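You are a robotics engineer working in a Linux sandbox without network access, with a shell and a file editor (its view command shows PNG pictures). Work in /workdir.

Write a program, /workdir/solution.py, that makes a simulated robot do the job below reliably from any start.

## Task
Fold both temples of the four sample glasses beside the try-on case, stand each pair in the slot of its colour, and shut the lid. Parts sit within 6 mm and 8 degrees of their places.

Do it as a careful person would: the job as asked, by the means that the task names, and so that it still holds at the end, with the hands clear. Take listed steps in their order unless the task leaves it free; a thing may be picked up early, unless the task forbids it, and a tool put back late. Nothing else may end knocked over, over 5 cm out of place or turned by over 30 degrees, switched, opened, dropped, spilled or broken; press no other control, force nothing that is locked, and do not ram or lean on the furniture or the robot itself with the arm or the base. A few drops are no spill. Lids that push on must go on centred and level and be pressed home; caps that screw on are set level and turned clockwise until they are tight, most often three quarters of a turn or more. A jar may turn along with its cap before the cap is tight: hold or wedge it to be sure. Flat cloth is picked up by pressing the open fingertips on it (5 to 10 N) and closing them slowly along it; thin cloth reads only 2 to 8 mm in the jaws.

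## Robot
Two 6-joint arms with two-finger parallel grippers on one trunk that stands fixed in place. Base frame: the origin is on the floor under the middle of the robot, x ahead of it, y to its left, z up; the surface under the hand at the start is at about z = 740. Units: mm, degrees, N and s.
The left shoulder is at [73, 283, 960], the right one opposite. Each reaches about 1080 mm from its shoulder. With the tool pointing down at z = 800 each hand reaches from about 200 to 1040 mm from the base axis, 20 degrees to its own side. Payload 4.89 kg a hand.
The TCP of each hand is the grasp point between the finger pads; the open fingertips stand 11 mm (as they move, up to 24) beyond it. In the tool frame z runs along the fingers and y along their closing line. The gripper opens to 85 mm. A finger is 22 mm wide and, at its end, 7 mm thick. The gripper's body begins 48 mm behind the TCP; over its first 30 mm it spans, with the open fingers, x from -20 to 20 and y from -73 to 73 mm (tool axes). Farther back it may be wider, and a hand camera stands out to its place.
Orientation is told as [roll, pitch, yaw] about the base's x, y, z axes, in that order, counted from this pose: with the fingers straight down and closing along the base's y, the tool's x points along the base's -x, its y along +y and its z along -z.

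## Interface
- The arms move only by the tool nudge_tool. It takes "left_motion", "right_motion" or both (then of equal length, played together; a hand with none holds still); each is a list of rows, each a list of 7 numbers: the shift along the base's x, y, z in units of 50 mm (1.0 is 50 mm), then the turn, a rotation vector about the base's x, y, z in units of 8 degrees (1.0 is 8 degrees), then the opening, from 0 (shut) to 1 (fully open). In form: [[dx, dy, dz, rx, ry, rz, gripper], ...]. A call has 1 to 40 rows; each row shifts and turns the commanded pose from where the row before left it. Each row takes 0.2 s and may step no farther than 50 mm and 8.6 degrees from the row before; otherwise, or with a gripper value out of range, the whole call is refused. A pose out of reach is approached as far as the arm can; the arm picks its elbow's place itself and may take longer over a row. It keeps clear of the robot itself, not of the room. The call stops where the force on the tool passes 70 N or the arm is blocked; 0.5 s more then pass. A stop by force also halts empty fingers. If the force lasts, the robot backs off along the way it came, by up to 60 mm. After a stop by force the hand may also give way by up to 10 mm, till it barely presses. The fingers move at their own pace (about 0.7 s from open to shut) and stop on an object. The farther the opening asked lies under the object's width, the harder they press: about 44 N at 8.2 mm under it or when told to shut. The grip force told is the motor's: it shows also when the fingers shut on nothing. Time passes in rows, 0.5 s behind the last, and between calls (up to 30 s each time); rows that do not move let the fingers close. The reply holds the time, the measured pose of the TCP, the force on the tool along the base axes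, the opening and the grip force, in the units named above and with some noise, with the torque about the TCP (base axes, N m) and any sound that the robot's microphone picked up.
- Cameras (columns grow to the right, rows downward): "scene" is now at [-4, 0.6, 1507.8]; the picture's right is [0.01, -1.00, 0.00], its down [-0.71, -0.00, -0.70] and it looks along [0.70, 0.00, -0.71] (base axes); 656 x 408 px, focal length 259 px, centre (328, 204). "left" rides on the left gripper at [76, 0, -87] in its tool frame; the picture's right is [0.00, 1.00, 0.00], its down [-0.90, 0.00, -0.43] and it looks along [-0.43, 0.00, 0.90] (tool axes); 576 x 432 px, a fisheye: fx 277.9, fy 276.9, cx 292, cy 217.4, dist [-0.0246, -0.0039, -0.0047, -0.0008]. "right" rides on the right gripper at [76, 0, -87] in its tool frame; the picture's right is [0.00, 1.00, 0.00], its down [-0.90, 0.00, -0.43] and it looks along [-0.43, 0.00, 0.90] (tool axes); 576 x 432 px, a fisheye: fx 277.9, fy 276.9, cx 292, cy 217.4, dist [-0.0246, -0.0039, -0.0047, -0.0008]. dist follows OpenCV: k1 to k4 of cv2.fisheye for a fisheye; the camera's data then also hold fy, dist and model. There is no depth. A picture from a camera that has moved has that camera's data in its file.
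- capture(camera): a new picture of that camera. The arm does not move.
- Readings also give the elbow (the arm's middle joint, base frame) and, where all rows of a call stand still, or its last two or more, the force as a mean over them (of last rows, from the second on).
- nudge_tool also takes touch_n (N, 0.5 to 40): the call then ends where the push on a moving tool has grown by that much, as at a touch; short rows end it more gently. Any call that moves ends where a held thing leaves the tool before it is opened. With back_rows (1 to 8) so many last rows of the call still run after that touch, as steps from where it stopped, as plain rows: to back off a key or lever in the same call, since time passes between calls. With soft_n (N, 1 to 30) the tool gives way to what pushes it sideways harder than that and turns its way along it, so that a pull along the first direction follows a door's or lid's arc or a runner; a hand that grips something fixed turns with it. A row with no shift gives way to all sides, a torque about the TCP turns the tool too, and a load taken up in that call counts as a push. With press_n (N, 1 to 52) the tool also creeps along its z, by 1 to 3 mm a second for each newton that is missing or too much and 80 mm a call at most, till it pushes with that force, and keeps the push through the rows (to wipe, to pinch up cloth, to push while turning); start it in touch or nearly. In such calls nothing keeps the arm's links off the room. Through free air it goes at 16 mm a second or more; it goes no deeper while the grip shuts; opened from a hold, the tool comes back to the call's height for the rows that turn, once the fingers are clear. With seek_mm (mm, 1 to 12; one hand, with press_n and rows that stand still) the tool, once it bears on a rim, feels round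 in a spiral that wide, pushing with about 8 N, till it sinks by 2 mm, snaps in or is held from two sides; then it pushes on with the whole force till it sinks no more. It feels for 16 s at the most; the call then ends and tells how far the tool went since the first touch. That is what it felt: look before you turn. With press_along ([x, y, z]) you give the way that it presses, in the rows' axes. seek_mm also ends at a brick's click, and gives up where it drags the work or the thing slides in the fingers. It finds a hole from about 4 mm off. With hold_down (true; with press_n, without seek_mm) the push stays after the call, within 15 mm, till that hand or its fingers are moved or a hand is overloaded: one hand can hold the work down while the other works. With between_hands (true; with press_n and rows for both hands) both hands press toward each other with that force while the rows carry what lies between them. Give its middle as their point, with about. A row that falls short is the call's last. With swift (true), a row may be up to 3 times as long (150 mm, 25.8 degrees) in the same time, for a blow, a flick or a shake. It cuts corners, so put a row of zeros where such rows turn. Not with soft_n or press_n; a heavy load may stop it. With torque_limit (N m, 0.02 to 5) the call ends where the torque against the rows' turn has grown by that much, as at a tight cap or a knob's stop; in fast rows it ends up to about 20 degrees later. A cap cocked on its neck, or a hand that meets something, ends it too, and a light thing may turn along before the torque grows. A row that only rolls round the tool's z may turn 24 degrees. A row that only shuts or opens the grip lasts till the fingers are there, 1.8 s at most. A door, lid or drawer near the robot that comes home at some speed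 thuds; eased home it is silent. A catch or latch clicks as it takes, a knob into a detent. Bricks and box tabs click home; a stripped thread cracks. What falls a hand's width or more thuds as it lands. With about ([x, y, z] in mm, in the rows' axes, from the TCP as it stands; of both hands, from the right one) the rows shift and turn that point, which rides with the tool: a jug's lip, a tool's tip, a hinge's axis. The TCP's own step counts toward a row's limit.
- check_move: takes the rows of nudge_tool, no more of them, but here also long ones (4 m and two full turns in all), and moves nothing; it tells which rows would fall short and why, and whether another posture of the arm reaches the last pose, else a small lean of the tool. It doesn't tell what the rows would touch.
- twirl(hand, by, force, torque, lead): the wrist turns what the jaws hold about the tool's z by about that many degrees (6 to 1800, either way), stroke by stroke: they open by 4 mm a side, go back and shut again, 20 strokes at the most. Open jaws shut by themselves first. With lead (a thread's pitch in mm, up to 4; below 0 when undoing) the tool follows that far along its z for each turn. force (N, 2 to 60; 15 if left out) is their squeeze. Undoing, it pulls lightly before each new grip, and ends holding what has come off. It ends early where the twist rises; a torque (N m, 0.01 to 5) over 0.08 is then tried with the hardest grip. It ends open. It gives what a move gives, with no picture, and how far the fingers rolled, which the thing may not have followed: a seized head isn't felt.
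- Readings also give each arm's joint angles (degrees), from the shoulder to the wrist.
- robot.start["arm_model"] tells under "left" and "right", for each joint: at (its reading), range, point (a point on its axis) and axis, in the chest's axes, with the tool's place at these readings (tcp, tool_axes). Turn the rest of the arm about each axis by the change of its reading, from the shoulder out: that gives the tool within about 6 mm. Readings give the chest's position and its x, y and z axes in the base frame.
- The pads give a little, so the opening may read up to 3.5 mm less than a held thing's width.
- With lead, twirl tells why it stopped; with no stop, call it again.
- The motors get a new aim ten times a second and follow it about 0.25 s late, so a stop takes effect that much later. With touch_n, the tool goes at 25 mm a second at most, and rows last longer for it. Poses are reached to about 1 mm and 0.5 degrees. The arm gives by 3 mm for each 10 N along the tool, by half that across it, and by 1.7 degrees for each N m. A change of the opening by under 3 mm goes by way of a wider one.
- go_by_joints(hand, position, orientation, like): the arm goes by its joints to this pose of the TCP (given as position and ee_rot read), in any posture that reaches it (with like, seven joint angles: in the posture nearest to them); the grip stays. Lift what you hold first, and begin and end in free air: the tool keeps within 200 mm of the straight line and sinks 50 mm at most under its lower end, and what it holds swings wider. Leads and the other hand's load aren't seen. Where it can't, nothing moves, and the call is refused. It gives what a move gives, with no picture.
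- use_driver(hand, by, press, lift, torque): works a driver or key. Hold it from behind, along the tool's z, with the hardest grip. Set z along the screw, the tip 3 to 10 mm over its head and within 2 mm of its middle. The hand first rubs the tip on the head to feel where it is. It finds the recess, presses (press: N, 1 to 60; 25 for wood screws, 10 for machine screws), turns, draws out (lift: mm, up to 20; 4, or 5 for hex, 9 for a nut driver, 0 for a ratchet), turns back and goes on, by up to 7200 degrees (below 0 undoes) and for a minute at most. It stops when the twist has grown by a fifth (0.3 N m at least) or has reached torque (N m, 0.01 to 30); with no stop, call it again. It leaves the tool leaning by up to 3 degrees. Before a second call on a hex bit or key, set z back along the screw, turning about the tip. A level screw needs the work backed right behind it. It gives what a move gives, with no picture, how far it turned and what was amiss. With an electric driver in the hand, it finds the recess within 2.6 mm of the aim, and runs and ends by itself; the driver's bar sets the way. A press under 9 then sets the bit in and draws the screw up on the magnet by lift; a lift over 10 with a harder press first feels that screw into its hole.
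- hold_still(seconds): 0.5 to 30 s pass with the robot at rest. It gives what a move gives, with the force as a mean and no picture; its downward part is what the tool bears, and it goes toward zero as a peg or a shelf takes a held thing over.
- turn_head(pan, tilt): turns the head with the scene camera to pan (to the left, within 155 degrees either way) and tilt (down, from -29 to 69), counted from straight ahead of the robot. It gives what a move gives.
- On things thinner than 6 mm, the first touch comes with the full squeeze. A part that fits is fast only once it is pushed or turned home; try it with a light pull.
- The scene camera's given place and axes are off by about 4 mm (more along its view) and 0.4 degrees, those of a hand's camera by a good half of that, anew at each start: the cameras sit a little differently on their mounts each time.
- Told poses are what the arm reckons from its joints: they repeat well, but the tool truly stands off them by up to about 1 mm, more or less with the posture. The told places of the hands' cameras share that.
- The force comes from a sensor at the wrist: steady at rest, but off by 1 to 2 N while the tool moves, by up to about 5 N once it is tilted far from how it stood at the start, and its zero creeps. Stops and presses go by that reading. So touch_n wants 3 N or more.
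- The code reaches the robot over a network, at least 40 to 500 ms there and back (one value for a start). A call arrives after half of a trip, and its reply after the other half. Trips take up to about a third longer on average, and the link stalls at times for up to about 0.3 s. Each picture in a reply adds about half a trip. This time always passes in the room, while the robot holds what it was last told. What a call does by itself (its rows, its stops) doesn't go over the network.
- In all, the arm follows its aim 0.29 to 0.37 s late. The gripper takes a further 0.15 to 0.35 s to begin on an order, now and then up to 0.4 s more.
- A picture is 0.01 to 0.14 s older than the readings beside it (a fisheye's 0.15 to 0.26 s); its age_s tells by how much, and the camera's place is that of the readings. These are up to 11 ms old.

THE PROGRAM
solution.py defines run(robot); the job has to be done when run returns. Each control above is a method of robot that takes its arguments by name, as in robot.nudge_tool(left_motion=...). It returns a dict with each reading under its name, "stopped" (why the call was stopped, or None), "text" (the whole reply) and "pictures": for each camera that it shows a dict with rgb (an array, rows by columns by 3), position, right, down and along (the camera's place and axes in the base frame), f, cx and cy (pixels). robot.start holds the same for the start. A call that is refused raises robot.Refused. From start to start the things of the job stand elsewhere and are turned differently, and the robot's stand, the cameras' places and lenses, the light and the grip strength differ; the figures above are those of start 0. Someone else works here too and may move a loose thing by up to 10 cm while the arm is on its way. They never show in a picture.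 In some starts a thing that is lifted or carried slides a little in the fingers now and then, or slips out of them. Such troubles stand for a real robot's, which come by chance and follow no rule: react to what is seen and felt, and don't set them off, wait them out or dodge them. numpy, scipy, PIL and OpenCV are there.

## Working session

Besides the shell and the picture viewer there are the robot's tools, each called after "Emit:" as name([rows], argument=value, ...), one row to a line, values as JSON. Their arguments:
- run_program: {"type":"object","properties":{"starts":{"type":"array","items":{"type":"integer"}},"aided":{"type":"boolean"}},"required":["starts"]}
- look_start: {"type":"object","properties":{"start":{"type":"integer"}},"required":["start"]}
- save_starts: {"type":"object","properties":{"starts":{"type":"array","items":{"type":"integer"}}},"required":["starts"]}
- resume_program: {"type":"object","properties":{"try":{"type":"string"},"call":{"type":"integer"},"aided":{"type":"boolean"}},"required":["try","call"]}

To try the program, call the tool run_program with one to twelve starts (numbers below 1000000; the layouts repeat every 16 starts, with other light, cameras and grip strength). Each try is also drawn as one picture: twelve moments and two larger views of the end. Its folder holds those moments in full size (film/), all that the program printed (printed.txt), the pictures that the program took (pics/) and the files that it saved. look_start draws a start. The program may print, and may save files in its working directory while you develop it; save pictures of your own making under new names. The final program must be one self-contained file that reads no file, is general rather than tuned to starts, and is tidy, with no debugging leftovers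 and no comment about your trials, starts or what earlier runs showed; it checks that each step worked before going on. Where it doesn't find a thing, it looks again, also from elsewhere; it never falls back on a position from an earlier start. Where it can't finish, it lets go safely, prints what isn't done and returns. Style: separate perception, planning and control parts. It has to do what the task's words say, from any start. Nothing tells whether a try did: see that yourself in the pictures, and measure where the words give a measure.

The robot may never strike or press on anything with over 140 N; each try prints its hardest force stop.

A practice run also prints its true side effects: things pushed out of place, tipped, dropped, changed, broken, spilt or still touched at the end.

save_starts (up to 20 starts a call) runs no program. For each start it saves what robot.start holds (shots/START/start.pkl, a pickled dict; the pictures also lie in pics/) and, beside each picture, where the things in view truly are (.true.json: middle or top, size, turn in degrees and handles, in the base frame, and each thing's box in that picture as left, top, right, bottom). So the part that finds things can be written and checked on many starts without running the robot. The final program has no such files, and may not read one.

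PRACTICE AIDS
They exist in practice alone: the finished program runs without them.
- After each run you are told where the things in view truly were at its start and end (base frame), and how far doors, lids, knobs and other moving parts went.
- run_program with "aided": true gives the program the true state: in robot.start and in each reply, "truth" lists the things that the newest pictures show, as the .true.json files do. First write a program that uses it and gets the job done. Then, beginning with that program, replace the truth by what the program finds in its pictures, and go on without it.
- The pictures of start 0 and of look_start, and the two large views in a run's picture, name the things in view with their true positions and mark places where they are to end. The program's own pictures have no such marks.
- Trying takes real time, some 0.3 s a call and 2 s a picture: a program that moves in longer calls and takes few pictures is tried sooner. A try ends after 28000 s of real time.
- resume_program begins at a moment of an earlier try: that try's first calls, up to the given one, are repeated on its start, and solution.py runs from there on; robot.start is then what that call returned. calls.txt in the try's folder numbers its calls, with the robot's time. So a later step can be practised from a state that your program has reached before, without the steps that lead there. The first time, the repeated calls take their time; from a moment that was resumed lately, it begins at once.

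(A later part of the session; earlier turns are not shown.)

```bash
cd /workdir && cat src/00_head.py
```

```text
"""Fold four pairs of glasses, stand each in the slot of its colour and shut the case.

One hand takes a pair by a rim and holds it just over the table while the shut fingers of
the other hand push the temples in. The first hand then lowers the pair into its slot.

Parts: shapes, perception, planning, control and the job. Lengths are in mm, angles in
degrees, and a pose is a 4 x 4 matrix in the robot's base frame unless it is said otherwise.
"""
import heapq
import itertools
from collections import Counter
from dataclasses import dataclass, field, replace
from functools import cached_property
from typing import NamedTuple

import cv2
import numpy as np
from scipy.spatial import cKDTree
from scipy.spatial.distance import cdist
from scipy.spatial.transform import Rotation

HANDS = ("left", "right")
OUTWARD = {"left": 1, "right": -1}
OTHER = {"left": "right", "right": "left"}
TABLE_Z = 740.0


# ======================================================================================
# Shapes
# ======================================================================================

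def shift(x=0.0, y=0.0, z=0.0):
    pose = np.eye(4)
    pose[:3, 3] = x, y, z
    return pose


def turn(x=0.0, y=0.0, z=0.0):
    """The turn by a rotation vector."""
    pose = np.eye(4)
    pose[:3, :3] = cv2.Rodrigues(np.radians([x, y, z]))[0]
    return pose


def apply(pose, points):
    return np.asarray(points, float) @ pose[:3, :3].T + pose[:3, 3]


def inverse(pose):
    return np.linalg.inv(pose)


def yaw_of(pose):
    return float(np.degrees(np.arctan2(pose[1, 0], pose[0, 0])))


def wrap(angle):
    return (angle + 180.0) % 360.0 - 180.0


def on_table(x, y, yaw, height=0.0):
    return shift(x, y, TABLE_Z + height) @ turn(z=yaw)


def stood_under(pose):
    """The upright pose on the table under a pose."""
    return on_table(*pose[:2, 3], yaw_of(pose))


def rotation_between(start, end):
    return Rotation.from_matrix(end[:3, :3] @ start[:3, :3].T).as_rotvec(degrees=True)


def gap_between(start, end):
    """How far apart two poses are: the distance and the angle."""
    return np.linalg.norm(end[:3, 3] - start[:3, 3]), np.linalg.norm(rotation_between(start, end))


def is_near(start, end, distance, angle):
    return bool(np.all(np.less_equal(gap_between(start, end), (distance, angle))))


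def blend(start, end, shares):
    """Poses on the straight way between two poses."""
    shares = np.asarray(shares, float)[:, None]
    poses = np.tile(np.eye(4), (len(shares), 1, 1))
    turns = Rotation.from_rotvec(shares * rotation_between(start, end), degrees=True)
    poses[:, :3, :3] = turns.as_matrix() @ start[:3, :3]
    poses[:, :3, 3] = start[:3, 3] + shares * (end[:3, 3] - start[:3, 3])
    return poses


def polyline(corners, step):
    """Evenly spaced points along a line through the corners."""
    corners = np.asarray(corners, float)
    way = np.r_[0, np.cumsum(np.linalg.norm(np.diff(corners, axis=0), axis=1))]
    at = np.linspace(0, way[-1], max(2, int(round(way[-1] / step)) + 1))
    return np.stack([np.interp(at, way, column) for column in corners.T], axis=1)


@dataclass(frozen=True)
class Box:
    pose: np.ndarray
    low: tuple
    high: tuple

    def corners(self):
        return apply(self.pose, list(itertools.product(*zip(self.low, self.high))))


class Table(NamedTuple):
    """The edges of the bare part of the table."""
    front: float
    back: float
    right: float
    left: float


# The hand. A tool that points straight down, with its camera toward the robot:
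TOOL_DOWN = np.diag([-1.0, 1.0, -1.0, 1.0])
FULL_OPENING = 85.0
FINGERTIP = 24.0                        # beyond the TCP, with the fingers nearly shut
FINGER_HALF_WIDTH, FINGER_THICKNESS = 11.0, 7.5
CAMERA_IN_TOOL = (76.0, 0.0, -87.0)


def pointing(heading, tilt):
    """The tool with its camera behind it, tilted so that it points toward the heading."""
    return turn(z=heading) @ turn(y=-tilt) @ TOOL_DOWN


def fingertips_at(point, heading, tilt):
    return shift(*point) @ pointing(heading, tilt) @ shift(z=-FINGERTIP)


# A pair of glasses stands on its brow. Its frame lies under the middle of the front, with
# x along the front, y toward the temples and z up. A side is the sign of x.
SIDES = (-1, 1)
HINGE = (67.0, 6.5)
RIM_OUTLINE = [(15, 2), (62.5, 2), (65, 7.5), (63.2, 24), (61, 30.5), (57, 33.7), (51, 35.5),
               (26, 35.5), (19.5, 33.7), (14.7, 28), (13.8, 21.5), (11, 9), (12.5, 5), (15, 2)]
TEMPLE_LINE = [(3, 0, 4.4), (4.8, 30, 4.4), (5.9, 60, 3.9), (5.2, 84, 3.1), (2.4, 103, 3.9),
               (0.8, 114, 9.2), (-4.8, 143, 24.5)]    # outward of, behind and over the hinge
TEMPLE_OUTSIDE = 7.0                    # its outer face halfway along, outward of the hinge
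LENS_SLOPE = 5.7
FOLDED, FOLDED_OVER = 89.0, 85.2        # a temple that lies on the front; one that lies on the other


def front_depth(x):
    """The y of the curved front at x."""
    return -6.7 + 0.148 * np.maximum(np.abs(x) - 8, 0)


def front_wires(step):
    outlines = [[(side * x, z) for x, z in outline] for side in SIDES
                for outline in (RIM_OUTLINE, [(0, 3.5), (11, 3.5)], [(64, 5), (70, 5)])]
    lines = [polyline(outline, step) for outline in outlines]
    return [np.c_[line[:, 0], front_depth(line[:, 0]), line[:, 1]] for line in lines]


def hinge_frame(side, fold):
    """A temple's frame within its pair: x outward, y along the temple."""
    return shift(side * HINGE[0], HINGE[1]) @ turn(z=side * fold) @ np.diag([side, 1.0, 1.0, 1.0])


@dataclass(frozen=True)
class Pair:
    colour: str
    pose: np.ndarray
    folds: tuple = (0.0, 0.0)           # of the temples, in the order of SIDES

    def fold_of(self, side):
        return self.folds[SIDES.index(side)]

    def folded(self, side, fold):
        return replace(self, folds=tuple(fold if each == side else self.fold_of(each) for each in SIDES))

    def wires(self, step):
        """The middle lines of all its parts, within the pair."""
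        temple = polyline(TEMPLE_LINE, step)
        return front_wires(step) + [apply(hinge_frame(side, fold), temple)
                                    for side, fold in zip(SIDES, self.folds)]

    def points(self, step):
        return apply(self.pose, np.vstack(self.wires(step)))

    def boxes(self):
        hinges = [self.pose @ hinge_frame(side, fold) for side, fold in zip(SIDES, self.folds)]
        return ([Box(self.pose, (-71, -8, 0), (71, 4, 37))]
                + [Box(hinge, (0, 0, 0), (8, 112, 9)) for hinge in hinges]
                + [Box(hinge, (-6, 112, 0), (3, 145, 27)) for hinge in hinges])


# The case's frame lies on the table under its middle, with x along the slots toward the hinge.
SLOT_Y = {"red": 72.0, "yellow": 24.0, "teal": -24.0, "purple": -72.0}
COLOURS = tuple(SLOT_Y)
SLOT_HALF = (80.0, 18.0)
SLOT_FLOOR = 4.5
CASE_HALF = (88.0, 98.0)
CASE_HEIGHT = 26.0
LABEL_HALF_WIDTH = 15.3
LID_LENGTH, LID_THICKNESS, LID_OPEN = 177.0, 25.0, 112.0
FOLDED_MIDDLE = 6.5                     # the y of the middle of a folded pair


def lid_frame(case, angle):
    """At the hinge, with the lid along -x and its outside toward z."""
    return case @ shift(CASE_HALF[0] + 1, 0, CASE_HEIGHT) @ turn(y=angle)


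def tray_box(case):
    return Box(case, (-CASE_HALF[0], -CASE_HALF[1], 0), (*CASE_HALF, CASE_HEIGHT))


def lid_box(case, angle=LID_OPEN):
    return Box(lid_frame(case, angle), (-LID_LENGTH - 6, -CASE_HALF[1], 0),
               (0, CASE_HALF[1], LID_THICKNESS))


def is_over(case, pose):
    """Whether a pose lies in the tray or over it."""
    return bool(np.all(np.abs(apply(inverse(case), pose[:3, 3])[:2]) < CASE_HALF))


def seat_in(case, colour, reverse):
    """Where a folded pair stands in its slot, facing one way or the other."""
    return (case @ shift(0, SLOT_Y[colour], SLOT_FLOOR) @ turn(z=180.0 * reverse)
            @ shift(y=-FOLDED_MIDDLE))
```

```bash
cd /workdir && cat src/10_perception.py
```

```text
# ======================================================================================
# Perception
# ======================================================================================

TABLE_COLOUR = np.array([1.11, 1.0, 0.835])     # red, green and blue in neutral light
BURNT_OUT = 247
OPEN_FINGER_CORNER = (9.6, 10.0)                # the x and z of a pad's end, in the tool's frame
CASE_EDGE_INSET = 0.9                           # of the tray's rounded edges


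@dataclass(frozen=True)
class Calibration:
    offset: tuple = (0.0, 0.0, 0.0)     # of the camera from its told place, in its own axes
    gains: tuple = (1.0, 1.0, 1.0)      # that undo its colour cast


class View:
    """A picture with the model of its camera."""

    def __init__(self, picture, calibration=Calibration()):
        self.picture = picture
        self.axes = np.array([picture[axis] for axis in ("right", "down", "along")], float)
        self.position = np.array(picture["position"], float) + calibration.offset @ self.axes
        self.focal = np.array([picture["f"], picture.get("fy", picture["f"])])
        self.centre = np.array([picture["cx"], picture["cy"]]) - 0.5
        self.rgb = picture["rgb"].astype(np.float32) * np.float32(calibration.gains)
        red, green = self.rgb[..., 0], self.rgb[..., 1]
        np.maximum(red, TABLE_COLOUR[0] * green, out=red, where=picture["rgb"][..., 0] > BURNT_OUT)

    def project(self, points):
        local = (np.asarray(points, float) - self.position) @ self.axes.T
        across = np.linalg.norm(local[..., :2], axis=-1) + 1e-9
        angle = np.minimum(np.arctan2(across, local[..., 2]), 1.35)
        if self.picture.get("model") == "fisheye":
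            radius = angle * np.polyval([*self.picture["dist"][::-1], 1.0], angle ** 2)
        else:
            radius = np.tan(angle)
        return local[..., :2] * (radius / across)[..., None] * self.focal + self.centre

    def sees(self, points):
        pixels = self.project(points)
        inside = (pixels > 2).all(-1) & (pixels < np.array(self.rgb.shape[1::-1]) - 3).all(-1)
        if self.picture.get("model") == "fisheye":
            inside &= np.linalg.norm(pixels - self.centre, axis=-1) < 1.02 * self.focal[0]
        return inside

    def sample(self, image, points):
        return sample(image, self.project(points))

    def outline(self, box):
        """The pixels that a box covers."""
        corners = box.corners()
        edges = [polyline(corners[[i, i | bit]], 15) for i in range(8) for bit in (1, 2, 4)
                 if not i & bit]
        mask = np.zeros(self.rgb.shape[:2], np.uint8)
        hull = cv2.convexHull(self.project(np.vstack(edges)).round().astype(np.int32))
        return cv2.fillConvexPoly(mask, hull, 1).astype(bool)

    @cached_property
    def smooth(self):
        return cv2.GaussianBlur(self.rgb, (0, 0), 0.7)

    @cached_property
    def brightness(self):
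        return self.smooth.max(axis=2)

    @cached_property
    def shade(self):
        """The brightness as a share of that of the bright things in view."""
        return self.brightness / np.float32(np.percentile(self.brightness, 85))

    @cached_property
    def hues(self):
        """Red against green and green against blue."""
        red, green, blue = cv2.split(self.smooth)
        level = (red + green + blue) / 3 + 20
        return (red - green) / level, (green - blue) / level

    @cached_property
    def colours(self):
        """For each colour, from 0 to 1, how plainly each pixel shows it."""
        a, b = self.hues
        strength = {"red": np.minimum(a - 0.7 * b - 0.06, 0.6 * a + 2.0 * b),
                    "yellow": np.minimum.reduce([0.7 * b - 0.13, b - 1.1 * a, 2 * a + 0.1]),
                    "teal": np.minimum(-a + 0.35 * b - 0.05, -1.3 * a - 0.9 * np.abs(b - 0.03) + 0.05),
                    "purple": np.minimum.reduce([-b + 0.3 * a - 0.02, 2 * a + 0.02, 0.22 - b - 0.7 * a])}
        lit = np.clip(self.shade / 0.08 - 2.5, 0, 1)
        return {colour: np.clip((value - 0.03) / 0.12, 0, 1) * lit for colour, value in strength.items()}

    @cached_property
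    def bare_table(self):
        a, b = self.hues
        return ((np.abs(a - 0.095) < 0.05) & (np.abs(b - 0.15) < 0.06)
                & (self.brightness > 50)).astype(np.float32)


def sample(image, pixels):
    grid = pixels.reshape(-1, pixels.shape[-2], 2).astype(np.float32)
    values = cv2.remap(image, grid[..., 0], grid[..., 1], cv2.INTER_LINEAR)
    return values.reshape(pixels.shape[:-1] + image.shape[2:])


def robust_step(errors, values, spread, scale, weights=1.0):
    """One Gauss-Newton step on errors(values); the values are held to 0 by their spread."""
    now = errors(values)
    jacobian = np.stack([(errors(values + 0.05 * unit) - now) / 0.05 for unit in np.eye(len(values))], 1)
    weights = weights / (1 + (now / scale) ** 2) ** 2
    prior = 1 / np.asarray(spread, float) ** 2
    normal = jacobian.T @ (jacobian * weights[:, None]) + np.diag(prior)
    return values - np.linalg.solve(normal, jacobian.T @ (weights * now) + prior * values)


def edge_samples(edges, step):
    """Points on edges (start, end, a direction to the bright side), each with two neighbours."""
    rows = []
    for start, end, bright in edges:
        points = polyline([start, end], step)
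        along = (points[-1] - points[0]) / np.linalg.norm(points[-1] - points[0])
        rows.append(np.stack([points, points + along, points + bright], axis=1))
    return np.vstack(rows)


def fit_edges(brightness, project, spread, reaches):
    """Fit the values with which project(values) puts edge samples on dark-to-bright edges.

    Returns them and, for each sample, whether it lies on an edge.
    """
    image = np.log(brightness + 15)
    values = np.zeros(len(spread))
    for reach in reaches:
        at, along, bright = np.moveaxis(project(values), 1, 0)
        normal = (along - at)[:, ::-1] * [1, -1]
        normal *= (np.sign(((bright - at) * normal).sum(1)) / np.linalg.norm(normal, axis=1))[:, None]
        offsets = np.arange(-reach - 1, reach + 1.01, 0.25)
        profiles = sample(brightness, at[:, None] + offsets[:, None] * normal[:, None])
        rise = profiles[:, 8:] - profiles[:, :-8]
        best = rise.argmax(1)
        found = at + offsets[4:-4][best, None] * normal
        clear = sample(image, found + 2 * normal) - sample(image, found - 2 * normal) > 0.15

        def errors(trial):
            return ((project(trial)[:, 0] - found) * normal).sum(1)

        for _ in range(4):
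            values = robust_step(errors, values, spread, max(1.0, reach / 3), clear)
    return values, clear & (np.abs(errors(values)) < 1.5)


def camera_offset(pictures, tool, opening):
    """Find where a hand's camera sits from the outlines of its own open fingers.

    The pictures have different backgrounds; the last one was taken with the tool at `tool`.
    """
    view = View(pictures[-1])
    brightness = np.max([View(picture).brightness for picture in pictures], axis=0)
    (near, tip), ends, flanks = OPEN_FINGER_CORNER, [], []
    for side in SIDES:
        inner, outer = side * opening / 2, side * (opening / 2 + FINGER_THICKNESS)
        ends += [((near, inner + side * 1.5, tip), (near, outer - side * 1.5, tip), (0, 0, 1))]
        flanks += [((near, outer, tip - 2), (near, outer, tip - 9), (0, side, 0)),
                   ((near - 3, inner, tip), (2 - near, inner, tip), (0, -side, 0)),
                   ((-near, inner, tip - 5), (-near, inner, tip - 25), (0, -side, 0))]
    samples = apply(tool, np.vstack([edge_samples(ends, 0.2), edge_samples(flanks, 1.5)]))
    offset, on_edge = fit_edges(brightness, lambda values: view.project(samples - values @ view.axes),
                                (3, 3, 3), (20, 10, 5, 3, 2))
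    return tuple(offset) if on_edge.mean() > 0.5 else None


def colour_gains(views, case):
    """The gains that give the table beside the case its own colour."""
    ring = apply(case, [(x, side * y, 0) for x in range(-80, 161, 8) for y in range(120, 240, 8)
                        for side in SIDES])
    pixels = np.vstack([view.sample(view.smooth, ring)[view.sees(ring)] for view in views])
    level = pixels.max(1)
    pixels = pixels[(level >= 0.6 * np.percentile(level, 80)) & (level < BURNT_OUT - 4) & (pixels.min(1) > 1)]
    if len(pixels) < 10:
        return Calibration.gains
    return tuple(TABLE_COLOUR / np.median(pixels / pixels[:, 1:2], axis=0))


class Map:
    """A grid of cells over the table in front of the robot."""

    def __init__(self, cell):
        self.cell = cell
        self.xs, self.ys = np.arange(350, 1250, cell), np.arange(-650, 650, cell)

    def points(self, height):
        x, y = np.meshgrid(self.xs, self.ys, indexing="ij")
        return np.stack([x, y, np.full(x.shape, TABLE_Z + height)], axis=-1)

    def sum_at(self, layer, offsets):
        """For each cell, the mean of the layer at these offsets from it."""
        steps = np.round(np.asarray(offsets)[:, :2] / self.cell).astype(int)
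        reach = np.abs(steps).max()
        kernel = np.zeros((2 * reach + 1,) * 2, np.float32)
        np.add.at(kernel, tuple((steps + reach).T), 1 / len(steps))
        return cv2.filter2D(layer, -1, kernel, borderType=cv2.BORDER_CONSTANT)

    def peak(self, scores):
        i, j = np.unravel_index(scores.argmax(), scores.shape)
        return float(scores[i, j]), self.xs[i], self.ys[j]


def measure_table(views, case):
    """Find how far the bare table goes on around the case."""
    grid = Map(5.0)
    points = grid.points(0.0)
    bare = np.max([view.sample(view.bare_table, points) * view.sees(points) for view in views], axis=0)
    x, y = case[:2, 3]

    def stretch(places, shares, middle, sure):
        blocked = places[(shares < 0.4) & (np.abs(places - middle) > sure)]
        return blocked[blocked < middle].max(initial=places[0]), blocked[blocked > middle].min(initial=places[-1])

    beside = (np.abs(grid.ys - y) > 130) & (np.abs(grid.ys - y) < 320)
    front, back = stretch(grid.xs, bare[:, beside].mean(1), x, 120)
    right, left = stretch(grid.ys, bare[(grid.xs > front + 20) & (grid.xs < back - 220)].mean(0), y, 300)
    return Table(front, back, right, left)


def search_case(view):
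    """Look all over the table for the four coloured slots; gives a rough pose or None."""
    grid = Map(4.0)
    points = grid.points(SLOT_FLOOR + 6)
    layers = {colour: view.sample(view.colours[colour], points) for colour in COLOURS}
    best = (0.0,)
    for yaw in range(-90, 91, 4):
        shares = []
        for colour, middle in SLOT_Y.items():
            floor = [(x, middle + y, 0) for x in range(-84, 85, 4) for y in (-10, -5, 0, 5, 10)]
            shares.append(grid.sum_at(layers[colour], apply(turn(z=yaw), floor)))
        best = max(best, (*grid.peak(np.sqrt(np.abs(shares)).mean(0) ** 2), yaw))
    return on_table(*best[1:]) if best[0] > 0.4 else None


def fit_case(view, guess):
    """Fit the outline of the tray and its coloured labels; gives the pose or None."""
    (front, half), top = np.subtract(CASE_HALF, CASE_EDGE_INSET), CASE_HEIGHT
    eye = apply(inverse(guess), view.position)
    height = 0.0 if eye[0] < -front else top
    edges = [((-front, 6 - half, height), (-front, half - 6, height), (-1, 0, 0))]
    for side in SIDES:
        height = 0.0 if side * eye[1] > half else top
        edges.append(((6 - front, side * half, height), (front - 20, side * half, height), (0, side, 0)))
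    for middle in SLOT_Y.values():
        edges.append(((6.4 - front, middle - 12, top), (6.4 - front, middle + 12, top), (-1, 0, 0)))
        for side in SIDES:
            end = middle + side * LABEL_HALF_WIDTH
            edges.append(((1 - front, end, top), (5 - front, end, top), (0, -side, 0)))
    samples = edge_samples(edges, 2.5)
    samples = samples[view.sees(apply(guess, samples[:, 0]))]
    if len(samples) < 120:
        return None

    def pose(values):
        return guess @ shift(*values[:2]) @ turn(z=values[2])

    values, on_edge = fit_edges(view.brightness, lambda trial: view.project(apply(pose(trial), samples)),
                                (20, 20, 10), (18, 12, 7, 4, 3, 2))
    lengthwise = np.abs(samples[:, 1, 0] - samples[:, 0, 0]) > 0.5
    good = min(on_edge[lengthwise].sum(), on_edge[~lengthwise].sum()) > 35
    return pose(values) if good and slots_seen(view, pose(values)) >= 3 else None


def locate_case(guess, views):
    """Find the case at its last place or anywhere else; or give None."""
    for guesses in ([guess], map(search_case, views)):
        for rough in guesses:
            fits = [fit_case(view, rough) for view in views if rough is not None]
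            fits = [fit for fit in fits if fit is not None]
            if fits:
                return blend(fits[0], fits[-1], [0.5])[0]
    return None


def slots_seen(view, case):
    """How many of the labels show their colour where the case's pose says."""
    labels = {colour: apply(case, [(4 - CASE_HALF[0], middle + y, CASE_HEIGHT) for y in range(-12, 13, 3)])
              for colour, middle in SLOT_Y.items()}
    return sum(view.sample(view.colours[colour], points).mean() > 0.5 for colour, points in labels.items())


class Sighting:
    """The pixels of a view that can belong to the pair of one colour."""

    def __init__(self, view, colour, case):
        self.view = view
        middle = SLOT_Y[colour]
        painted = [Box(case, (-SLOT_HALF[0] - 2, middle - SLOT_HALF[1] - 2, SLOT_FLOOR),
                       (SLOT_HALF[0] + 2, middle + SLOT_HALF[1] + 2, SLOT_FLOOR + 2)),
                   Box(case, (-CASE_HALF[0] - 3, middle - 19, CASE_HEIGHT - 1),
                       (11 - CASE_HALF[0], middle + 19, CASE_HEIGHT + 1)),
                   Box(lid_frame(case, LID_OPEN), (-85, 0.85 * middle - 25, 16), (-20, 0.85 * middle + 25, 23))]
        alike = np.any([view.outline(box) for box in painted], axis=0)
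        self.colour = view.colours[colour] * ~alike
        self.hidden = (alike | ((view.shade < 0.42) & (self.colour < 0.3))).astype(np.float32)
        rows, columns = np.nonzero(self.colour > 0.1)
        self.pixels = np.c_[columns, rows].astype(float)
        self.weights = self.colour[rows, columns]

    @cached_property
    def nearby_colour(self):
        return cv2.dilate(self.colour, np.ones((3, 3), np.uint8))

    def shown(self, points):
        """For each point: whether it is in plain view, and how well its colour shows."""
        colour = self.view.sample(self.nearby_colour, points)
        plain = self.view.sees(points) & ((self.view.sample(self.hidden, points) < 0.5) | (colour > 0.5))
        return plain, np.minimum(1.5 * colour, 1) * plain


def support_of(points, sightings):
    """How many of the points are in plain view, and how many of these show the colour."""
    return np.array([sighting.shown(points) for sighting in sightings], float).sum((0, 2))


def score_of(pair, sightings, above=0.0):
    """From 0 to 1: how surely the pair is there, to judge by its parts above a height."""
    wire = np.vstack(pair.wires(3.0))
    points = apply(pair.pose, wire[wire[:, 2] > above])
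    plain, colour = support_of(points, sightings)
    return colour / (plain + 0.05 * len(points)) * min(plain / len(points) / 0.7, 1)


# How far a fit may take a pair from its guess: shifts, turns and the folds of the temples.
STANDING = (30, 30, 0.02, 0.02, 0.02, 20, 2, 2)
SEATED = (10, 3, 0.02, 0.02, 0.02, 3, 0.02, 0.02)
HELD = (8, 0.4, 8, 0.5, 10, 0.3, 4, 4)
CLOSE_REACHES = (6, 4, 3, 3)


def fit_pair(guess, sightings, spread, reaches=(12, 8, 6, 4, 4, 3, 3), pivot=np.zeros(3)):
    """Fit the wire model of a pair to the pixels of its colour, which lie within reach of it."""
    def model(values):
        pose = guess.pose @ shift(*pivot + values[:3]) @ turn(*values[3:6]) @ shift(*-pivot)
        return replace(guess, pose=pose, folds=tuple(guess.folds + values[6:]))

    ends = np.cumsum([len(wire) for wire in guess.wires(1.5)]) - 1
    neighbour = np.arange(ends[-1] + 1) + 1
    neighbour[ends] = ends - 1
    values = np.zeros(8)
    for reach in reaches:
        points, links, weights = model(values).points(1.5), [], []
        for sighting in sightings:
            view = sighting.view
            at = view.project(points)
            size = np.linalg.norm(points - view.position, axis=1) / view.focal[0]
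            distance, index = cKDTree(at).query(sighting.pixels, distance_upper_bound=2 * reach / size.min())
            near = np.isfinite(distance)
            index, pixels = index[near], sighting.pixels[near]
            along = at[neighbour[index]] - at[index]
            along /= np.linalg.norm(along, axis=1, keepdims=True) + 1e-9
            away = pixels - at[index]
            beyond = np.abs((away * along).sum(1)) * size[index] > 1.5
            normal = np.where(beyond[:, None], away / (distance[near, None] + 1e-9), along[:, ::-1] * [1, -1])
            links.append((view, index, pixels, normal * size[index, None]))
            weights.append(sighting.weights[near] * np.minimum(size[index], 0.7) ** 2 / 8)

        def errors(trial):
            moved = model(trial).points(1.5)
            return np.concatenate([((view.project(moved)[index] - pixels) * normal).sum(1)
                                   for view, index, pixels, normal in links])

        for _ in range(2):
            values = robust_step(errors, values, spread, 1.5 * reach, np.concatenate(weights))
    return model(values)


def search_folds(pair, sightings):
    """The pair with each temple at the angle at which the most of it shows its colour."""
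    temple = polyline(TEMPLE_LINE, 3.0)

    def support(side, fold):
        plain, colour = support_of(apply(pair.pose @ hinge_frame(side, fold), temple), sightings)
        return 2 * colour - plain - 0.03 * abs(fold - pair.fold_of(side))

    angles = np.linspace(0, FOLDED, 45)
    return replace(pair, folds=tuple(max(angles, key=lambda fold: support(side, fold)) for side in SIDES))


def measure_pair(guess, views, case, spread, pivot=np.zeros(3)):
    """Measure the pose and the folds of a pair from close by; gives None if it isn't there."""
    sightings = [Sighting(view, guess.colour, case) for view in views]
    pair = search_folds(fit_pair(guess, sightings, spread, pivot=pivot), sightings)
    pair = fit_pair(pair, sightings, spread, CLOSE_REACHES, pivot)
    return pair if score_of(pair, sightings) > 0.55 else None


def search_pair(like, sightings, case):
    """Look all over the table for a standing pair that is folded like this one."""
    grid = Map(3.0)
    wire = np.vstack(like.wires(3.0))
    levels = {4.0: wire[wire[:, 2] < 10], 34.0: wire[wire[:, 2] > 28]}
    beside_case = np.any(np.abs(apply(inverse(case), grid.points(0.0))[..., :2]) > CASE_HALF, axis=-1)
    guesses = []
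    for sighting in sightings:
        ridges = cv2.GaussianBlur(sighting.colour, (0, 0), 1.5) - cv2.GaussianBlur(sighting.colour, (0, 0), 8)
        layers = {height: sighting.view.sample(ridges, grid.points(height)) * beside_case for height in levels}
        peaks = [(*grid.peak(sum(len(part) * grid.sum_at(layers[height], apply(turn(z=yaw), part))
                                 for height, part in levels.items())), yaw) for yaw in range(0, 360, 5)]
        guesses += sorted(peaks)[-2:]
    return [fit_pair(replace(like, pose=on_table(*guess[1:])), sightings, STANDING)
            for guess in sorted(guesses)[-5:]]


def locate_on_table(guess, views, case):
    """Find a pair that stands on the table, at its last place or anywhere else; or give None."""
    sightings = [Sighting(view, guess.colour, case) for view in views]

    def score(pair):
        return 0.0 if is_over(case, pair.pose) else score_of(pair, sightings)

    pair = fit_pair(replace(guess, pose=stood_under(guess.pose)), sightings, STANDING)
    if score(pair) < 0.75:
        pair = max([pair] + search_pair(guess, sightings, case), key=score)
    return pair if score(pair) > 0.55 else None


def locate_in_case(guesses, views, case):
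    """Find a folded pair in a slot by the tops of its rims; or give None."""
    sightings = [Sighting(view, guesses[0].colour, case) for view in views]
    fits = [fit_pair(guess, sightings, SEATED, CLOSE_REACHES) for guess in guesses]
    scores = [score_of(pair, sightings, above=CASE_HEIGHT - 2) for pair in fits]
    return fits[np.argmax(scores)] if max(scores) > 0.55 else None


def is_seated(pair, case):
    """Whether a pair that stands in the case is at its place."""
    seat = min((seat_in(case, pair.colour, reverse) for reverse in (False, True)),
               key=lambda pose: gap_between(pose, pair.pose)[1])
    along, across, _ = apply(inverse(seat), pair.pose[:3, 3])
    return abs(along) < 4.5 and abs(across) < 10 and gap_between(seat, pair.pose)[1] < 5
```

```bash
cd /workdir && cat src/20_planning.py
```

```text
# ======================================================================================
# Planning
# ======================================================================================

ARM_BASE = np.array([60.0, 420.0, 960.0])       # of the left arm; the right one mirrors it
UPPER_ARM, FOREARM, LONGEST_SPAN = 424.0, 392.0, 807.0
WRIST_BEHIND_TCP, WRIST_LENGTH, WRIST_OFFSET, LARGEST_ROLL = 242.0, 100.0, 134.0, 171.0
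PARKED = {hand: shift(450, OUTWARD[hand] * 430, 1030) @ TOOL_DOWN for hand in HANDS}

GRIP_OPENING, RELEASE_OPENING, RIM_WIDTH, TEMPLE_WIDTH = 28.0, 18.0, 8.3, 3.0
APPROACH_HEIGHT, LIFT_HEIGHT, HIGH_LIFT_HEIGHT, SLOT_APPROACH_HEIGHT = 70.0, 24.0, 64.0, 45.0
PUSH_TILT, PUSH_RISE = 30.0, 34.0
TRAVEL_MARGIN, WORK_MARGIN = 14.0, 4.0


def raised(pose, height):
    return shift(z=height) @ pose


def hand_balls(opening):
    """Balls (x, y, z, radius) that cover the hand, in the tool's frame."""
    gap = opening / 2
    balls = [(78, 0, -97, 24), (55, 0, -114, 21), (-48, 0, -90, 22), (-48, 0, -112, 22)]
    balls += [(0, 0, z, 44) for z in (-100, -130, -160, -200)]
    for side in SIDES:
        balls += [(x, side * (gap + 3.75), 18, 6.5) for x in (-5.5, 5.5)]
        balls += [(x, side * (gap + 6), z, 8) for x in (-4.5, 4.5) for z in (9, -2)]
        balls += [(0, side * y, z, 16) for y, z in np.linspace((gap + 19, -22), (gap / 6 + 50, -70), 4)]
        balls += [(0, side * (gap + 6), -14, 15), (0, side * 14, -55, 24)]
    return np.array(balls, float)


class Limb:
    """An arm with its hand and the pair that this holds (given in the tool's frame)."""

    def __init__(self, hand, opening=0.0, load=None):
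        self.hand, self.load = hand, load
        self.tool_balls = hand_balls(opening)
        if load:
            points = load.points(14.0)
            self.tool_balls = np.vstack([self.tool_balls, np.c_[points, np.full(len(points), 4.5)]])

    def posture(self, tools):
        """For each tool pose: the ends of the arm's links, and the reach to spare."""
        outward, up = OUTWARD[self.hand], np.array([0.0, 0.0, 1.0])
        base = ARM_BASE * (1, outward, 1)
        wrist = tools[:, :3, 3] - WRIST_BEHIND_TCP * tools[:, :3, 2]
        x, y, _ = (wrist - base).T
        swing = np.arctan2(y, x) + outward * np.arcsin(np.minimum(WRIST_OFFSET / np.hypot(x, y), 1))
        ahead = np.c_[np.cos(swing), np.sin(swing), np.zeros(len(swing))]
        left = np.cross(up, ahead)
        link = np.cross(tools[:, :3, 2], left)
        link /= np.linalg.norm(link, axis=1, keepdims=True)
        joint = wrist - WRIST_LENGTH * link
        far, high = ((joint - base) * ahead).sum(1), joint[:, 2] - base[2]
        span = np.hypot(far, high)
        lift = np.arctan2(high, far) + np.arccos(
            np.clip((span ** 2 + UPPER_ARM ** 2 - FOREARM ** 2) / (2 * span * UPPER_ARM), -1, 1))
        elbow = base + UPPER_ARM * (np.cos(lift)[:, None] * ahead + np.sin(lift)[:, None] * up)
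        inward = -outward * WRIST_OFFSET * left
        links = [(base + inward, elbow + inward, 66, 6), (elbow, joint - inward, 54, 7),
                 (joint - inward, joint, 54, 3), (joint - 25 * link, wrist, 54, 3),
                 (wrist - 25 * tools[:, :3, 2], wrist, 54, 2)]
        roll = np.degrees(np.arccos(np.clip(-(tools[:, :3, 0] * link).sum(1), -1, 1)))
        return links, np.minimum(LONGEST_SPAN - span, LARGEST_ROLL - roll)

    def reaches(self, tools):
        return self.posture(tools)[1] > WORK_MARGIN

    def balls(self, tools):
        """For each tool pose, the balls that cover the limb."""
        centres = [self.tool_balls[:, :3] @ tools[:, :3, :3].transpose(0, 2, 1) + tools[:, None, :3, 3]]
        radii = list(self.tool_balls[:, 3])
        for start, end, radius, count in self.posture(tools)[0]:
            centres.append(np.linspace(start, end, count, axis=1))
            radii += [radius] * count
        centres = np.concatenate(centres, axis=1)
        return np.dstack([centres, np.broadcast_to(radii, centres.shape[:2])])


class Obstacles:
    """Boxes and, where one is given, a limb that stands still with its tool at a pose."""

    def __init__(self, boxes, limb=None, tool=None):
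        self.axes = np.hstack([box.pose[:3, :3] for box in boxes]).astype(np.float32)
        self.middles = np.float32([box.corners().mean(0) @ box.pose[:3, :3] for box in boxes])
        self.halves = np.float32([np.subtract(box.high, box.low) / 2 for box in boxes])
        self.balls = limb.balls(tool[None])[0] if limb else None

    def distance(self, points):
        flat = points.reshape(-1, 3).astype(np.float32)
        beyond = np.abs((flat @ self.axes).reshape(len(flat), -1, 3) - self.middles) - self.halves
        x, y, z = np.moveaxis(beyond, 2, 0)
        outside = np.sqrt(np.maximum(x, 0) ** 2 + np.maximum(y, 0) ** 2 + np.maximum(z, 0) ** 2)
        distance = (outside + np.minimum(np.maximum(np.maximum(x, y), z), 0)).min(1)
        if self.balls is not None:
            distance = np.minimum(distance, (cdist(flat, self.balls[:, :3]) - self.balls[:, 3]).min(1))
        return distance.reshape(points.shape[:-1])

    def clearance(self, limb, tools):
        """For each tool pose, the limb's least distance, or its reach to spare if that is less."""
        tools = np.asarray(tools)
        balls = limb.balls(tools)
        clearance = (self.distance(balls[..., :3]) - balls[..., 3]).min(1)
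        return np.minimum(clearance, limb.posture(tools)[1])


@dataclass
class World:
    """What is known of the table, the case and the pairs that stand free or in their slots."""
    table: Table
    case: np.ndarray
    pairs: dict = field(default_factory=dict)
    setbacks: Counter = field(default_factory=Counter)      # by colour, hand and name of the grip

    def move_case(self, case):
        """Take a new pose for the case; the pairs in it go along."""
        for pair in list(self.pairs.values()):
            if is_over(self.case, pair.pose):
                self.pairs[pair.colour] = replace(pair, pose=case @ inverse(self.case) @ pair.pose)
        self.case = case

    def room(self):
        """The table, the wall behind it, and the low and the tall things on either side."""
        front, back, right, left = self.table
        base = shift(z=TABLE_Z)
        boxes = [Box(base, (front, -2000, -700), (back, 2000, -5)), Box(base, (back, -2000, 0), (2000, 2000, 2000))]
        for low, high in ((-2000, right), (left, 2000)):
            boxes += [Box(base, (front, low, 0), (back, high, 65)), Box(base, (back - 210, low, 0), (back, high, 270))]
        return boxes

    def boxes(self, without=None):
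        return (self.room() + [tray_box(self.case), lid_box(self.case)]
                + [box for pair in self.pairs.values() if pair.colour != without for box in pair.boxes()])


def find_route(limb, start, goal, obstacles):
    """Tool poses that lead from start to goal clear of the obstacles, or None."""
    ends = np.array([start, goal])
    clear_at_ends = obstacles.clearance(limb, ends)
    if clear_at_ends[1] < -3:
        return None

    def is_clear(tools):
        away = cdist(tools[:, :3, 3], ends[:, :3, 3])
        needed = np.minimum((clear_at_ends - 1 + 0.12 * away).min(1), TRAVEL_MARGIN)
        return obstacles.clearance(limb, tools) >= needed

    def is_way_clear(first, second):
        distance, angle = gap_between(first, second)
        return is_clear(blend(first, second, np.linspace(0, 1, int(distance / 12 + angle / 5) + 2))).all()

    if is_way_clear(start, goal):
        return [goal]
    stops = stops_between(start, goal)
    stops = np.concatenate([ends, stops[is_clear(stops)]])
    turns = Rotation.from_matrix(stops[:, :3, :3]).as_quat()
    lengths = (cdist(stops[:, :3, 3], stops[:, :3, 3])
               + 2.5 * np.degrees(np.arccos(np.clip(np.abs(turns @ turns.T), 0, 1))))
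    toll = np.maximum(stops[:, 2, 3] - ends[:, 2, 3].max(), 0) / (80 if limb.load else 2000)
    costs = lengths * (1 + toll[:, None] + toll) + 30
    queue, before = [(0.0, 0.0, 0, 0)], {}
    for _ in range(6000):
        if not queue:
            break
        _, cost, stop, previous = heapq.heappop(queue)
        if stop in before or stop != 0 and not is_way_clear(stops[previous], stops[stop]):
            continue
        before[stop] = previous
        if stop == 1:
            route = [1]
            while before[route[0]] != 0:
                route.insert(0, before[route[0]])
            return list(stops[route])
        for following in set(range(len(stops))) - set(before):
            total = cost + costs[stop, following]
            heapq.heappush(queue, (total + lengths[following, 1], total, following, stop))
    return None


def stops_between(start, goal):
    """Poses at which a route may turn: over its two ends, and scattered between them."""
    random = np.random.default_rng(0)
    stops = [raised(pose, height) for pose in (start, goal) for height in (20, 40, 70, 110, 170, 250)]
    stops += [pose @ shift(z=-depth) for pose in (start, goal) for depth in (40, 100)]
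    level = max(start[2, 3], goal[2, 3])
    for pose in blend(start, goal, np.clip(random.uniform(-0.2, 1.2, 160), 0, 1)):
        x, y = pose[:2, 3] + random.normal(0, random.choice([50, 130]), 2)
        height = level + random.exponential(random.choice([25, 100]))
        swing = random.choice([0, 0, 180, -yaw_of(pose @ TOOL_DOWN)])
        stops.append(shift(x, y, height) @ turn(z=swing) @ shift(*-pose[:3, 3]) @ pose)
    return np.array(stops)


@dataclass(frozen=True)
class Grip:
    name: tuple
    tool: np.ndarray            # within the pair
    width: float
    cost: float

    def seat(self, case, colour):
        """The pair's place in its slot, with the hand pointing toward the lid."""
        return seat_in(case, colour, reverse=self.tool[1, 1] < 0)


def rim_grip(facing, lens, tilt):
    """On top of a rim, pointing along the front; the fingertips end above the walls of a slot."""
    x, slope = 36.0 * lens, np.radians(tilt)
    depth = (11.5 - FINGER_HALF_WIDTH * abs(np.sin(slope))) / np.cos(slope)
    heading = (0 if facing > 0 else 180) + lens * LENS_SLOPE
    tool = fingertips_at((x, front_depth(x) + 0.7, 34.5), heading, tilt) @ shift(z=depth)
    return Grip(("rim", facing, lens, tilt), tool, RIM_WIDTH, 12 * abs(tilt - 20) + 250 * (lens == facing))


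def temple_grips(pair):
    """On a temple that stands open; they serve to fetch a pair out of a tight place."""
    grips, (outward, along, _) = [], np.transpose(TEMPLE_LINE)
    for side, radius, facing, tilt in itertools.product(SIDES, (30, 55, 80, 95), SIDES, (-22, 0, 22)):
        if pair.fold_of(side) < 30:
            x, y, _ = apply(hinge_frame(side, pair.fold_of(side)), (np.interp(radius, along, outward), radius, 0))
            height = 2.0 + FINGER_HALF_WIDTH * abs(np.sin(np.radians(tilt)))
            tool = fingertips_at((x, y, height), side * pair.fold_of(side) + 90 * facing, tilt)
            grips.append(Grip(("temple", side, radius, facing, tilt), tool, TEMPLE_WIDTH,
                              350 + 2 * radius + 4 * abs(tilt)))
    return grips


RIM_GRIPS = sorted((rim_grip(facing, lens, tilt) for facing in SIDES for lens in SIDES
                    for tilt in (-12, 0, 10, 20, 30)), key=lambda grip: grip.cost)


@dataclass(frozen=True)
class Push:
    """How the shut fingers of the free hand push the temples; poses are within the pair."""
    heading: float

    def against(self, side, fold, gap=0.0):
        """The fingers lie against the outside of a temple that is folded so far."""
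        hinge, tool = hinge_frame(side, fold), pointing(self.heading, PUSH_TILT)
        along, across, _ = np.abs(hinge[:3, 0] @ turn(z=self.heading)[:3, :3])
        bulk = FINGER_HALF_WIDTH / np.cos(np.radians(PUSH_TILT)) * along + FINGER_THICKNESS * across
        radius = np.interp(fold, (20, 75), (100, 70))       # far out while the holding hand is near
        contact = apply(hinge, (TEMPLE_OUTSIDE + bulk + gap, radius, 4.0))
        return shift(*contact) @ tool @ shift(z=12.0 - FINGERTIP)

    def stroke(self, side, start, end):
        """Down beside a temple and round its hinge."""
        beside = self.against(side, start, gap=10.0)
        folds = np.linspace(start, end, int(abs(end - start) / 6) + 2)
        return [raised(beside, PUSH_RISE), beside] + [self.against(side, fold) for fold in folds]

    def retreat(self, side):
        away = self.against(side, FOLDED, gap=14.0)
        return [away, raised(away, PUSH_RISE)]

    def lookout(self):
        return fingertips_at((0, 10, 15), self.heading, PUSH_TILT) @ shift(z=-115)

    def cost(self):
        return 3 * abs(abs(self.heading - 270) - 40)

    @cached_property
    def key_poses(self):
        poses = [self.lookout()]
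        for side in SIDES:
            poses += self.stroke(side, 0, 0)[:2] + [self.against(side, fold) for fold in (25, 50, 75)]
        return np.array(poses + self.retreat(1))


PUSHES = [Push(270 + side * angle) for angle in (5, 25, 40, 55, 70) for side in SIDES]


@dataclass(frozen=True)
class Plan:
    """How a pair is taken and where it is folded. With no push it is only set down there."""
    hand: str
    grip: Grip
    station: np.ndarray
    push: Push = None
    cost: float = 0.0


def obstacles_for(hand, world, without=None):
    """What a hand has to keep clear of while the other one is parked."""
    return Obstacles(world.boxes(without), Limb(OTHER[hand]), PARKED[OTHER[hand]])


def carrying(hand, pair, grip):
    return Limb(hand, grip.width, replace(pair, pose=inverse(grip.tool)))


def twist_cost(hand, tools):
    """A hand is best pointed ahead or toward the other one: then the arms don't cross."""
    heading = OUTWARD[hand] * np.degrees(np.arctan2(-tools[..., 0, 1], tools[..., 1, 1]))
    return 2.5 * np.maximum(heading, 0) + 1.5 * np.maximum(-heading - 110, 0)


def travel_cost(tools, end):
    cosines = (np.einsum("nij,ij->n", tools[:, :3, :3], end[:3, :3]) - 1) / 2
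    return (0.6 * np.linalg.norm(tools[:, :3, 3] - end[:3, 3], axis=1)
            + 0.5 * np.degrees(np.arccos(np.clip(cosines, -1, 1))))


def can_pick(obstacles, pose, hand, grip):
    lowest = 6.0 if pose[2, 3] > TABLE_Z + SLOT_FLOOR / 2 else 0.0        # a slot has room for the fingertips
    way = [raised(pose @ grip.tool, height) for height in np.linspace(lowest, APPROACH_HEIGHT, 5)]
    return obstacles.clearance(Limb(hand, GRIP_OPENING), way).min() > WORK_MARGIN


def pickups(world, pair, grips):
    """The hands and grips that can take a pair, each with its cost; the cheapest first."""
    found = []
    for hand in HANDS:
        obstacles = obstacles_for(hand, world, without=pair.colour)
        found += [(grip.cost + 0.3 * twist_cost(hand, pair.pose @ grip.tool)
                   + 0.3 * abs(pair.pose[1, 3] - OUTWARD[hand] * ARM_BASE[1])
                   + 150 * world.setbacks[pair.colour, hand, grip.name], hand, grip)
                  for grip in grips if can_pick(obstacles, pair.pose, hand, grip)]
    return sorted(found, key=lambda pickup: pickup[0])


def spots_on_table(world, colour):
    """Poses for an open pair all over the table, and how far each is from the nearest thing."""
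    front, back, right, left = world.table
    xs, ys = np.arange(front + 20, back, 25), np.arange(right + 20, left, 25)
    x, y, yaw = (values.ravel() for values in np.meshgrid(xs, ys, np.arange(-180, 180, 15)))
    poses = np.tile(shift(z=TABLE_Z), (len(x), 1, 1))
    poses[:, :3, :3] = Rotation.from_euler("z", yaw[:, None], degrees=True).as_matrix()
    poses[:, 0, 3], poses[:, 1, 3] = x, y
    outline = np.array([(x, y, 15, 1) for x in (-72, -25, 25, 72) for y in (-5, 45, 95, 145)])
    points = (outline @ poses.transpose(0, 2, 1))[..., :3]
    on_it = (points[..., 0].min(1) > front + 20) & (points[..., 0].max(1) < back - 60)
    return poses[on_it], Obstacles(world.boxes(without=colour)[1:]).distance(points[on_it]).min(1)


def hands_apart(grip, push):
    """The least distance between the holding hand and the pushing one."""
    holding, pushing = hand_balls(grip.width), hand_balls(0.0)
    return min((cdist(apply(grip.tool, holding[:, :3]), apply(pose, pushing[:, :3]))
                - holding[:, 3:] - pushing[:, 3]).min() for pose in push.key_poses)


def plan_folding(world, pair, hand, grip, spots):
    """The cheapest place and way of pushing for this grip, low over bare table if that can be."""
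    poses, free = spots
    stations = np.concatenate([raised(poses[free > 20], LIFT_HEIGHT), raised(poses, HIGH_LIFT_HEIGHT)])
    tools, seated = stations @ grip.tool, grip.seat(world.case, pair.colour) @ grip.tool
    holder, pusher = carrying(hand, pair, grip), Limb(OTHER[hand])
    if Obstacles([lid_box(world.case)]).clearance(Limb(hand), [seated]).min() < TRAVEL_MARGIN:
        return None
    costs = (np.r_[np.zeros((free > 20).sum()), np.where(free > 20, 250, 700)] + twist_cost(hand, tools)
             + travel_cost(tools, pair.pose @ grip.tool) + travel_cost(tools, seated))
    options = []
    for push in PUSHES:
        apart = hands_apart(grip, push)
        within = np.flatnonzero(holder.reaches(tools) & (apart > WORK_MARGIN))
        for pose in push.key_poses:
            within = within[pusher.reaches(stations[within] @ pose)]
        totals = (costs[within] + twist_cost(pusher.hand, stations[within] @ push.lookout())
                  + push.cost() + 12 * max(16 - apart, 0))
        options += [Plan(hand, grip, stations[i], push, total) for i, total in zip(within, totals)]
    boxes = world.boxes(without=pair.colour)
    room, best = Obstacles(boxes), None
    for plan in sorted(options, key=lambda option: option.cost)[:5000]:
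        if best and plan.cost > best.cost:
            break
        tool, strokes = plan.station @ grip.tool, plan.station @ plan.push.key_poses
        if room.clearance(pusher, strokes[[2, 7]]).min() < WORK_MARGIN:
            continue
        clearance = min(room.clearance(holder, [tool]).min(),
                        Obstacles(boxes, Limb(hand, grip.width), tool).clearance(pusher, strokes).min())
        plan = replace(plan, cost=plan.cost + 25 * max(9 - clearance, 0))
        if clearance > WORK_MARGIN and (not best or plan.cost < best.cost):
            best = plan
    return best


def has_routes(world, pair, plan):
    """Whether the hands can get to all the poses of a plan."""
    hand, other, grip = plan.hand, OTHER[plan.hand], plan.grip
    pick, station = pair.pose @ grip.tool, plan.station @ grip.tool
    holder, room = carrying(hand, pair, grip), obstacles_for(hand, world, without=pair.colour)
    trips = [(Limb(hand, GRIP_OPENING), PARKED[hand], raised(pick, APPROACH_HEIGHT), obstacles_for(hand, world)),
             (holder, raised(pick, LIFT_HEIGHT), station, room)]
    if plan.push:
        over_slot = raised(grip.seat(world.case, pair.colour) @ grip.tool, SLOT_APPROACH_HEIGHT)
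        trips += [(carrying(hand, replace(pair, folds=(FOLDED, FOLDED)), grip), station, over_slot, room),
                  (Limb(other), PARKED[other], plan.station @ plan.push.lookout(),
                   Obstacles(world.boxes(without=pair.colour), holder, station))]
    return all(find_route(*trip) for trip in trips)


def plan_storing(world, pair):
    """Choose the hand, the grip and the place for folding a pair; gives a Plan or None."""
    spots, best = spots_on_table(world, pair.colour), None
    for cost, hand, grip in pickups(world, pair, RIM_GRIPS):
        if best and cost + 350 > best.cost:
            break
        plan = plan_folding(world, pair, hand, grip, spots)
        if plan and (not best or plan.cost + cost < best.cost) and has_routes(world, pair, plan):
            best = replace(plan, cost=plan.cost + cost)
    return best


def plan_shifting(world, pair):
    """Plan to set a pair down at a place from which it can be stored; gives a Plan or None."""
    poses, free = spots_on_table(world, pair.colour)
    poses = poses[(free > 25) & (np.linalg.norm(poses[:, :2, 3] - pair.pose[:2, 3], axis=1) > 40)]
    room = {hand: obstacles_for(hand, world, without=pair.colour) for hand in HANDS}
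    for _, hand, grip in pickups(world, pair, RIM_GRIPS + temple_grips(pair))[:8]:
        costs = travel_cost(poses @ grip.tool, pair.pose @ grip.tool) + 0.9 * poses[:, 0, 3]
        spots = (pose for pose in poses[np.argsort(costs)] if can_pick(room[hand], pose, hand, grip)
                 and any(can_pick(room[taker], pose, taker, best) for taker in HANDS for best in RIM_GRIPS[:2]))
        for pose in itertools.islice(spots, 0, 60, 15):
            plan = Plan(hand, grip, raised(pose, LIFT_HEIGHT))
            if has_routes(world, pair, plan) and plan_storing(world, replace(pair, pose=pose)):
                return plan
    return None


def resting_places(world, pair):
    """Free places on the table for a pair that is in a hand, the nearest first."""
    poses, free = spots_on_table(world, pair.colour)
    below = stood_under(pair.pose)
    poses = poses[free > 20]
    places = list(poses[np.argsort(travel_cost(poses, below))][:200:10])
    if Obstacles(world.boxes(without=pair.colour)[1:]).distance(replace(pair, pose=below).points(10)).min() > 12:
        places.insert(0, below)
    return places


def survey_poses(case, hand):
    """High poses from which a hand's camera sees its side of the table: near and far."""
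    x, y = case[0, 3], case[1, 3] + OUTWARD[hand] * 220
    return [shift(min(x - 40, 720), y, 1010) @ TOOL_DOWN,
            shift(min(x + 200, 850), y, 1010) @ pointing(-OUTWARD[hand] * 20, 0)]


def side_views(case, y, hand):
    """Poses from which a hand's camera looks across the slots at a point over one; best first."""
    target = apply(case, (0, y, 45))
    for slant, distance in itertools.product((85, 65, 105, 45, -60, -85), (270, 320)):
        tool = pointing(yaw_of(case) - OUTWARD[hand] * slant, 30)
        seen_at = apply(tool, np.add(CAMERA_IN_TOOL, distance * np.array([-0.26, 0, 0.97])))
        yield shift(*(target - seen_at)) @ tool


def lid_stroke(case, y, tilt):
    """Shut fingers dip behind the top edge of the lid and draw it over till it falls."""
    def hooked(angle, gap=0.0):
        edge = apply(lid_frame(case, angle), (-LID_LENGTH, y, LID_THICKNESS))
        return shift(*edge) @ pointing(yaw_of(case), tilt) @ shift(-FINGER_HALF_WIDTH - gap, 0, 16 - FINGERTIP)

    behind = hooked(LID_OPEN, gap=14)
    return [raised(behind, 45), behind] + [hooked(angle) for angle in np.arange(LID_OPEN, 44, -4)]


def plan_lid(world):
    """The hand and the stroke that shut the lid, or None."""
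    hands = sorted(HANDS, key=lambda hand: -OUTWARD[hand] * world.case[1, 3])
    for tilt, hand, y in itertools.product((10, 20, 30, 40), hands, (45, -45, 80, -80)):
        stroke = lid_stroke(world.case, OUTWARD[hand] * y, tilt)
        if Obstacles(world.room()).clearance(Limb(hand), stroke).min() > TRAVEL_MARGIN:
            return hand, stroke
    return None
```

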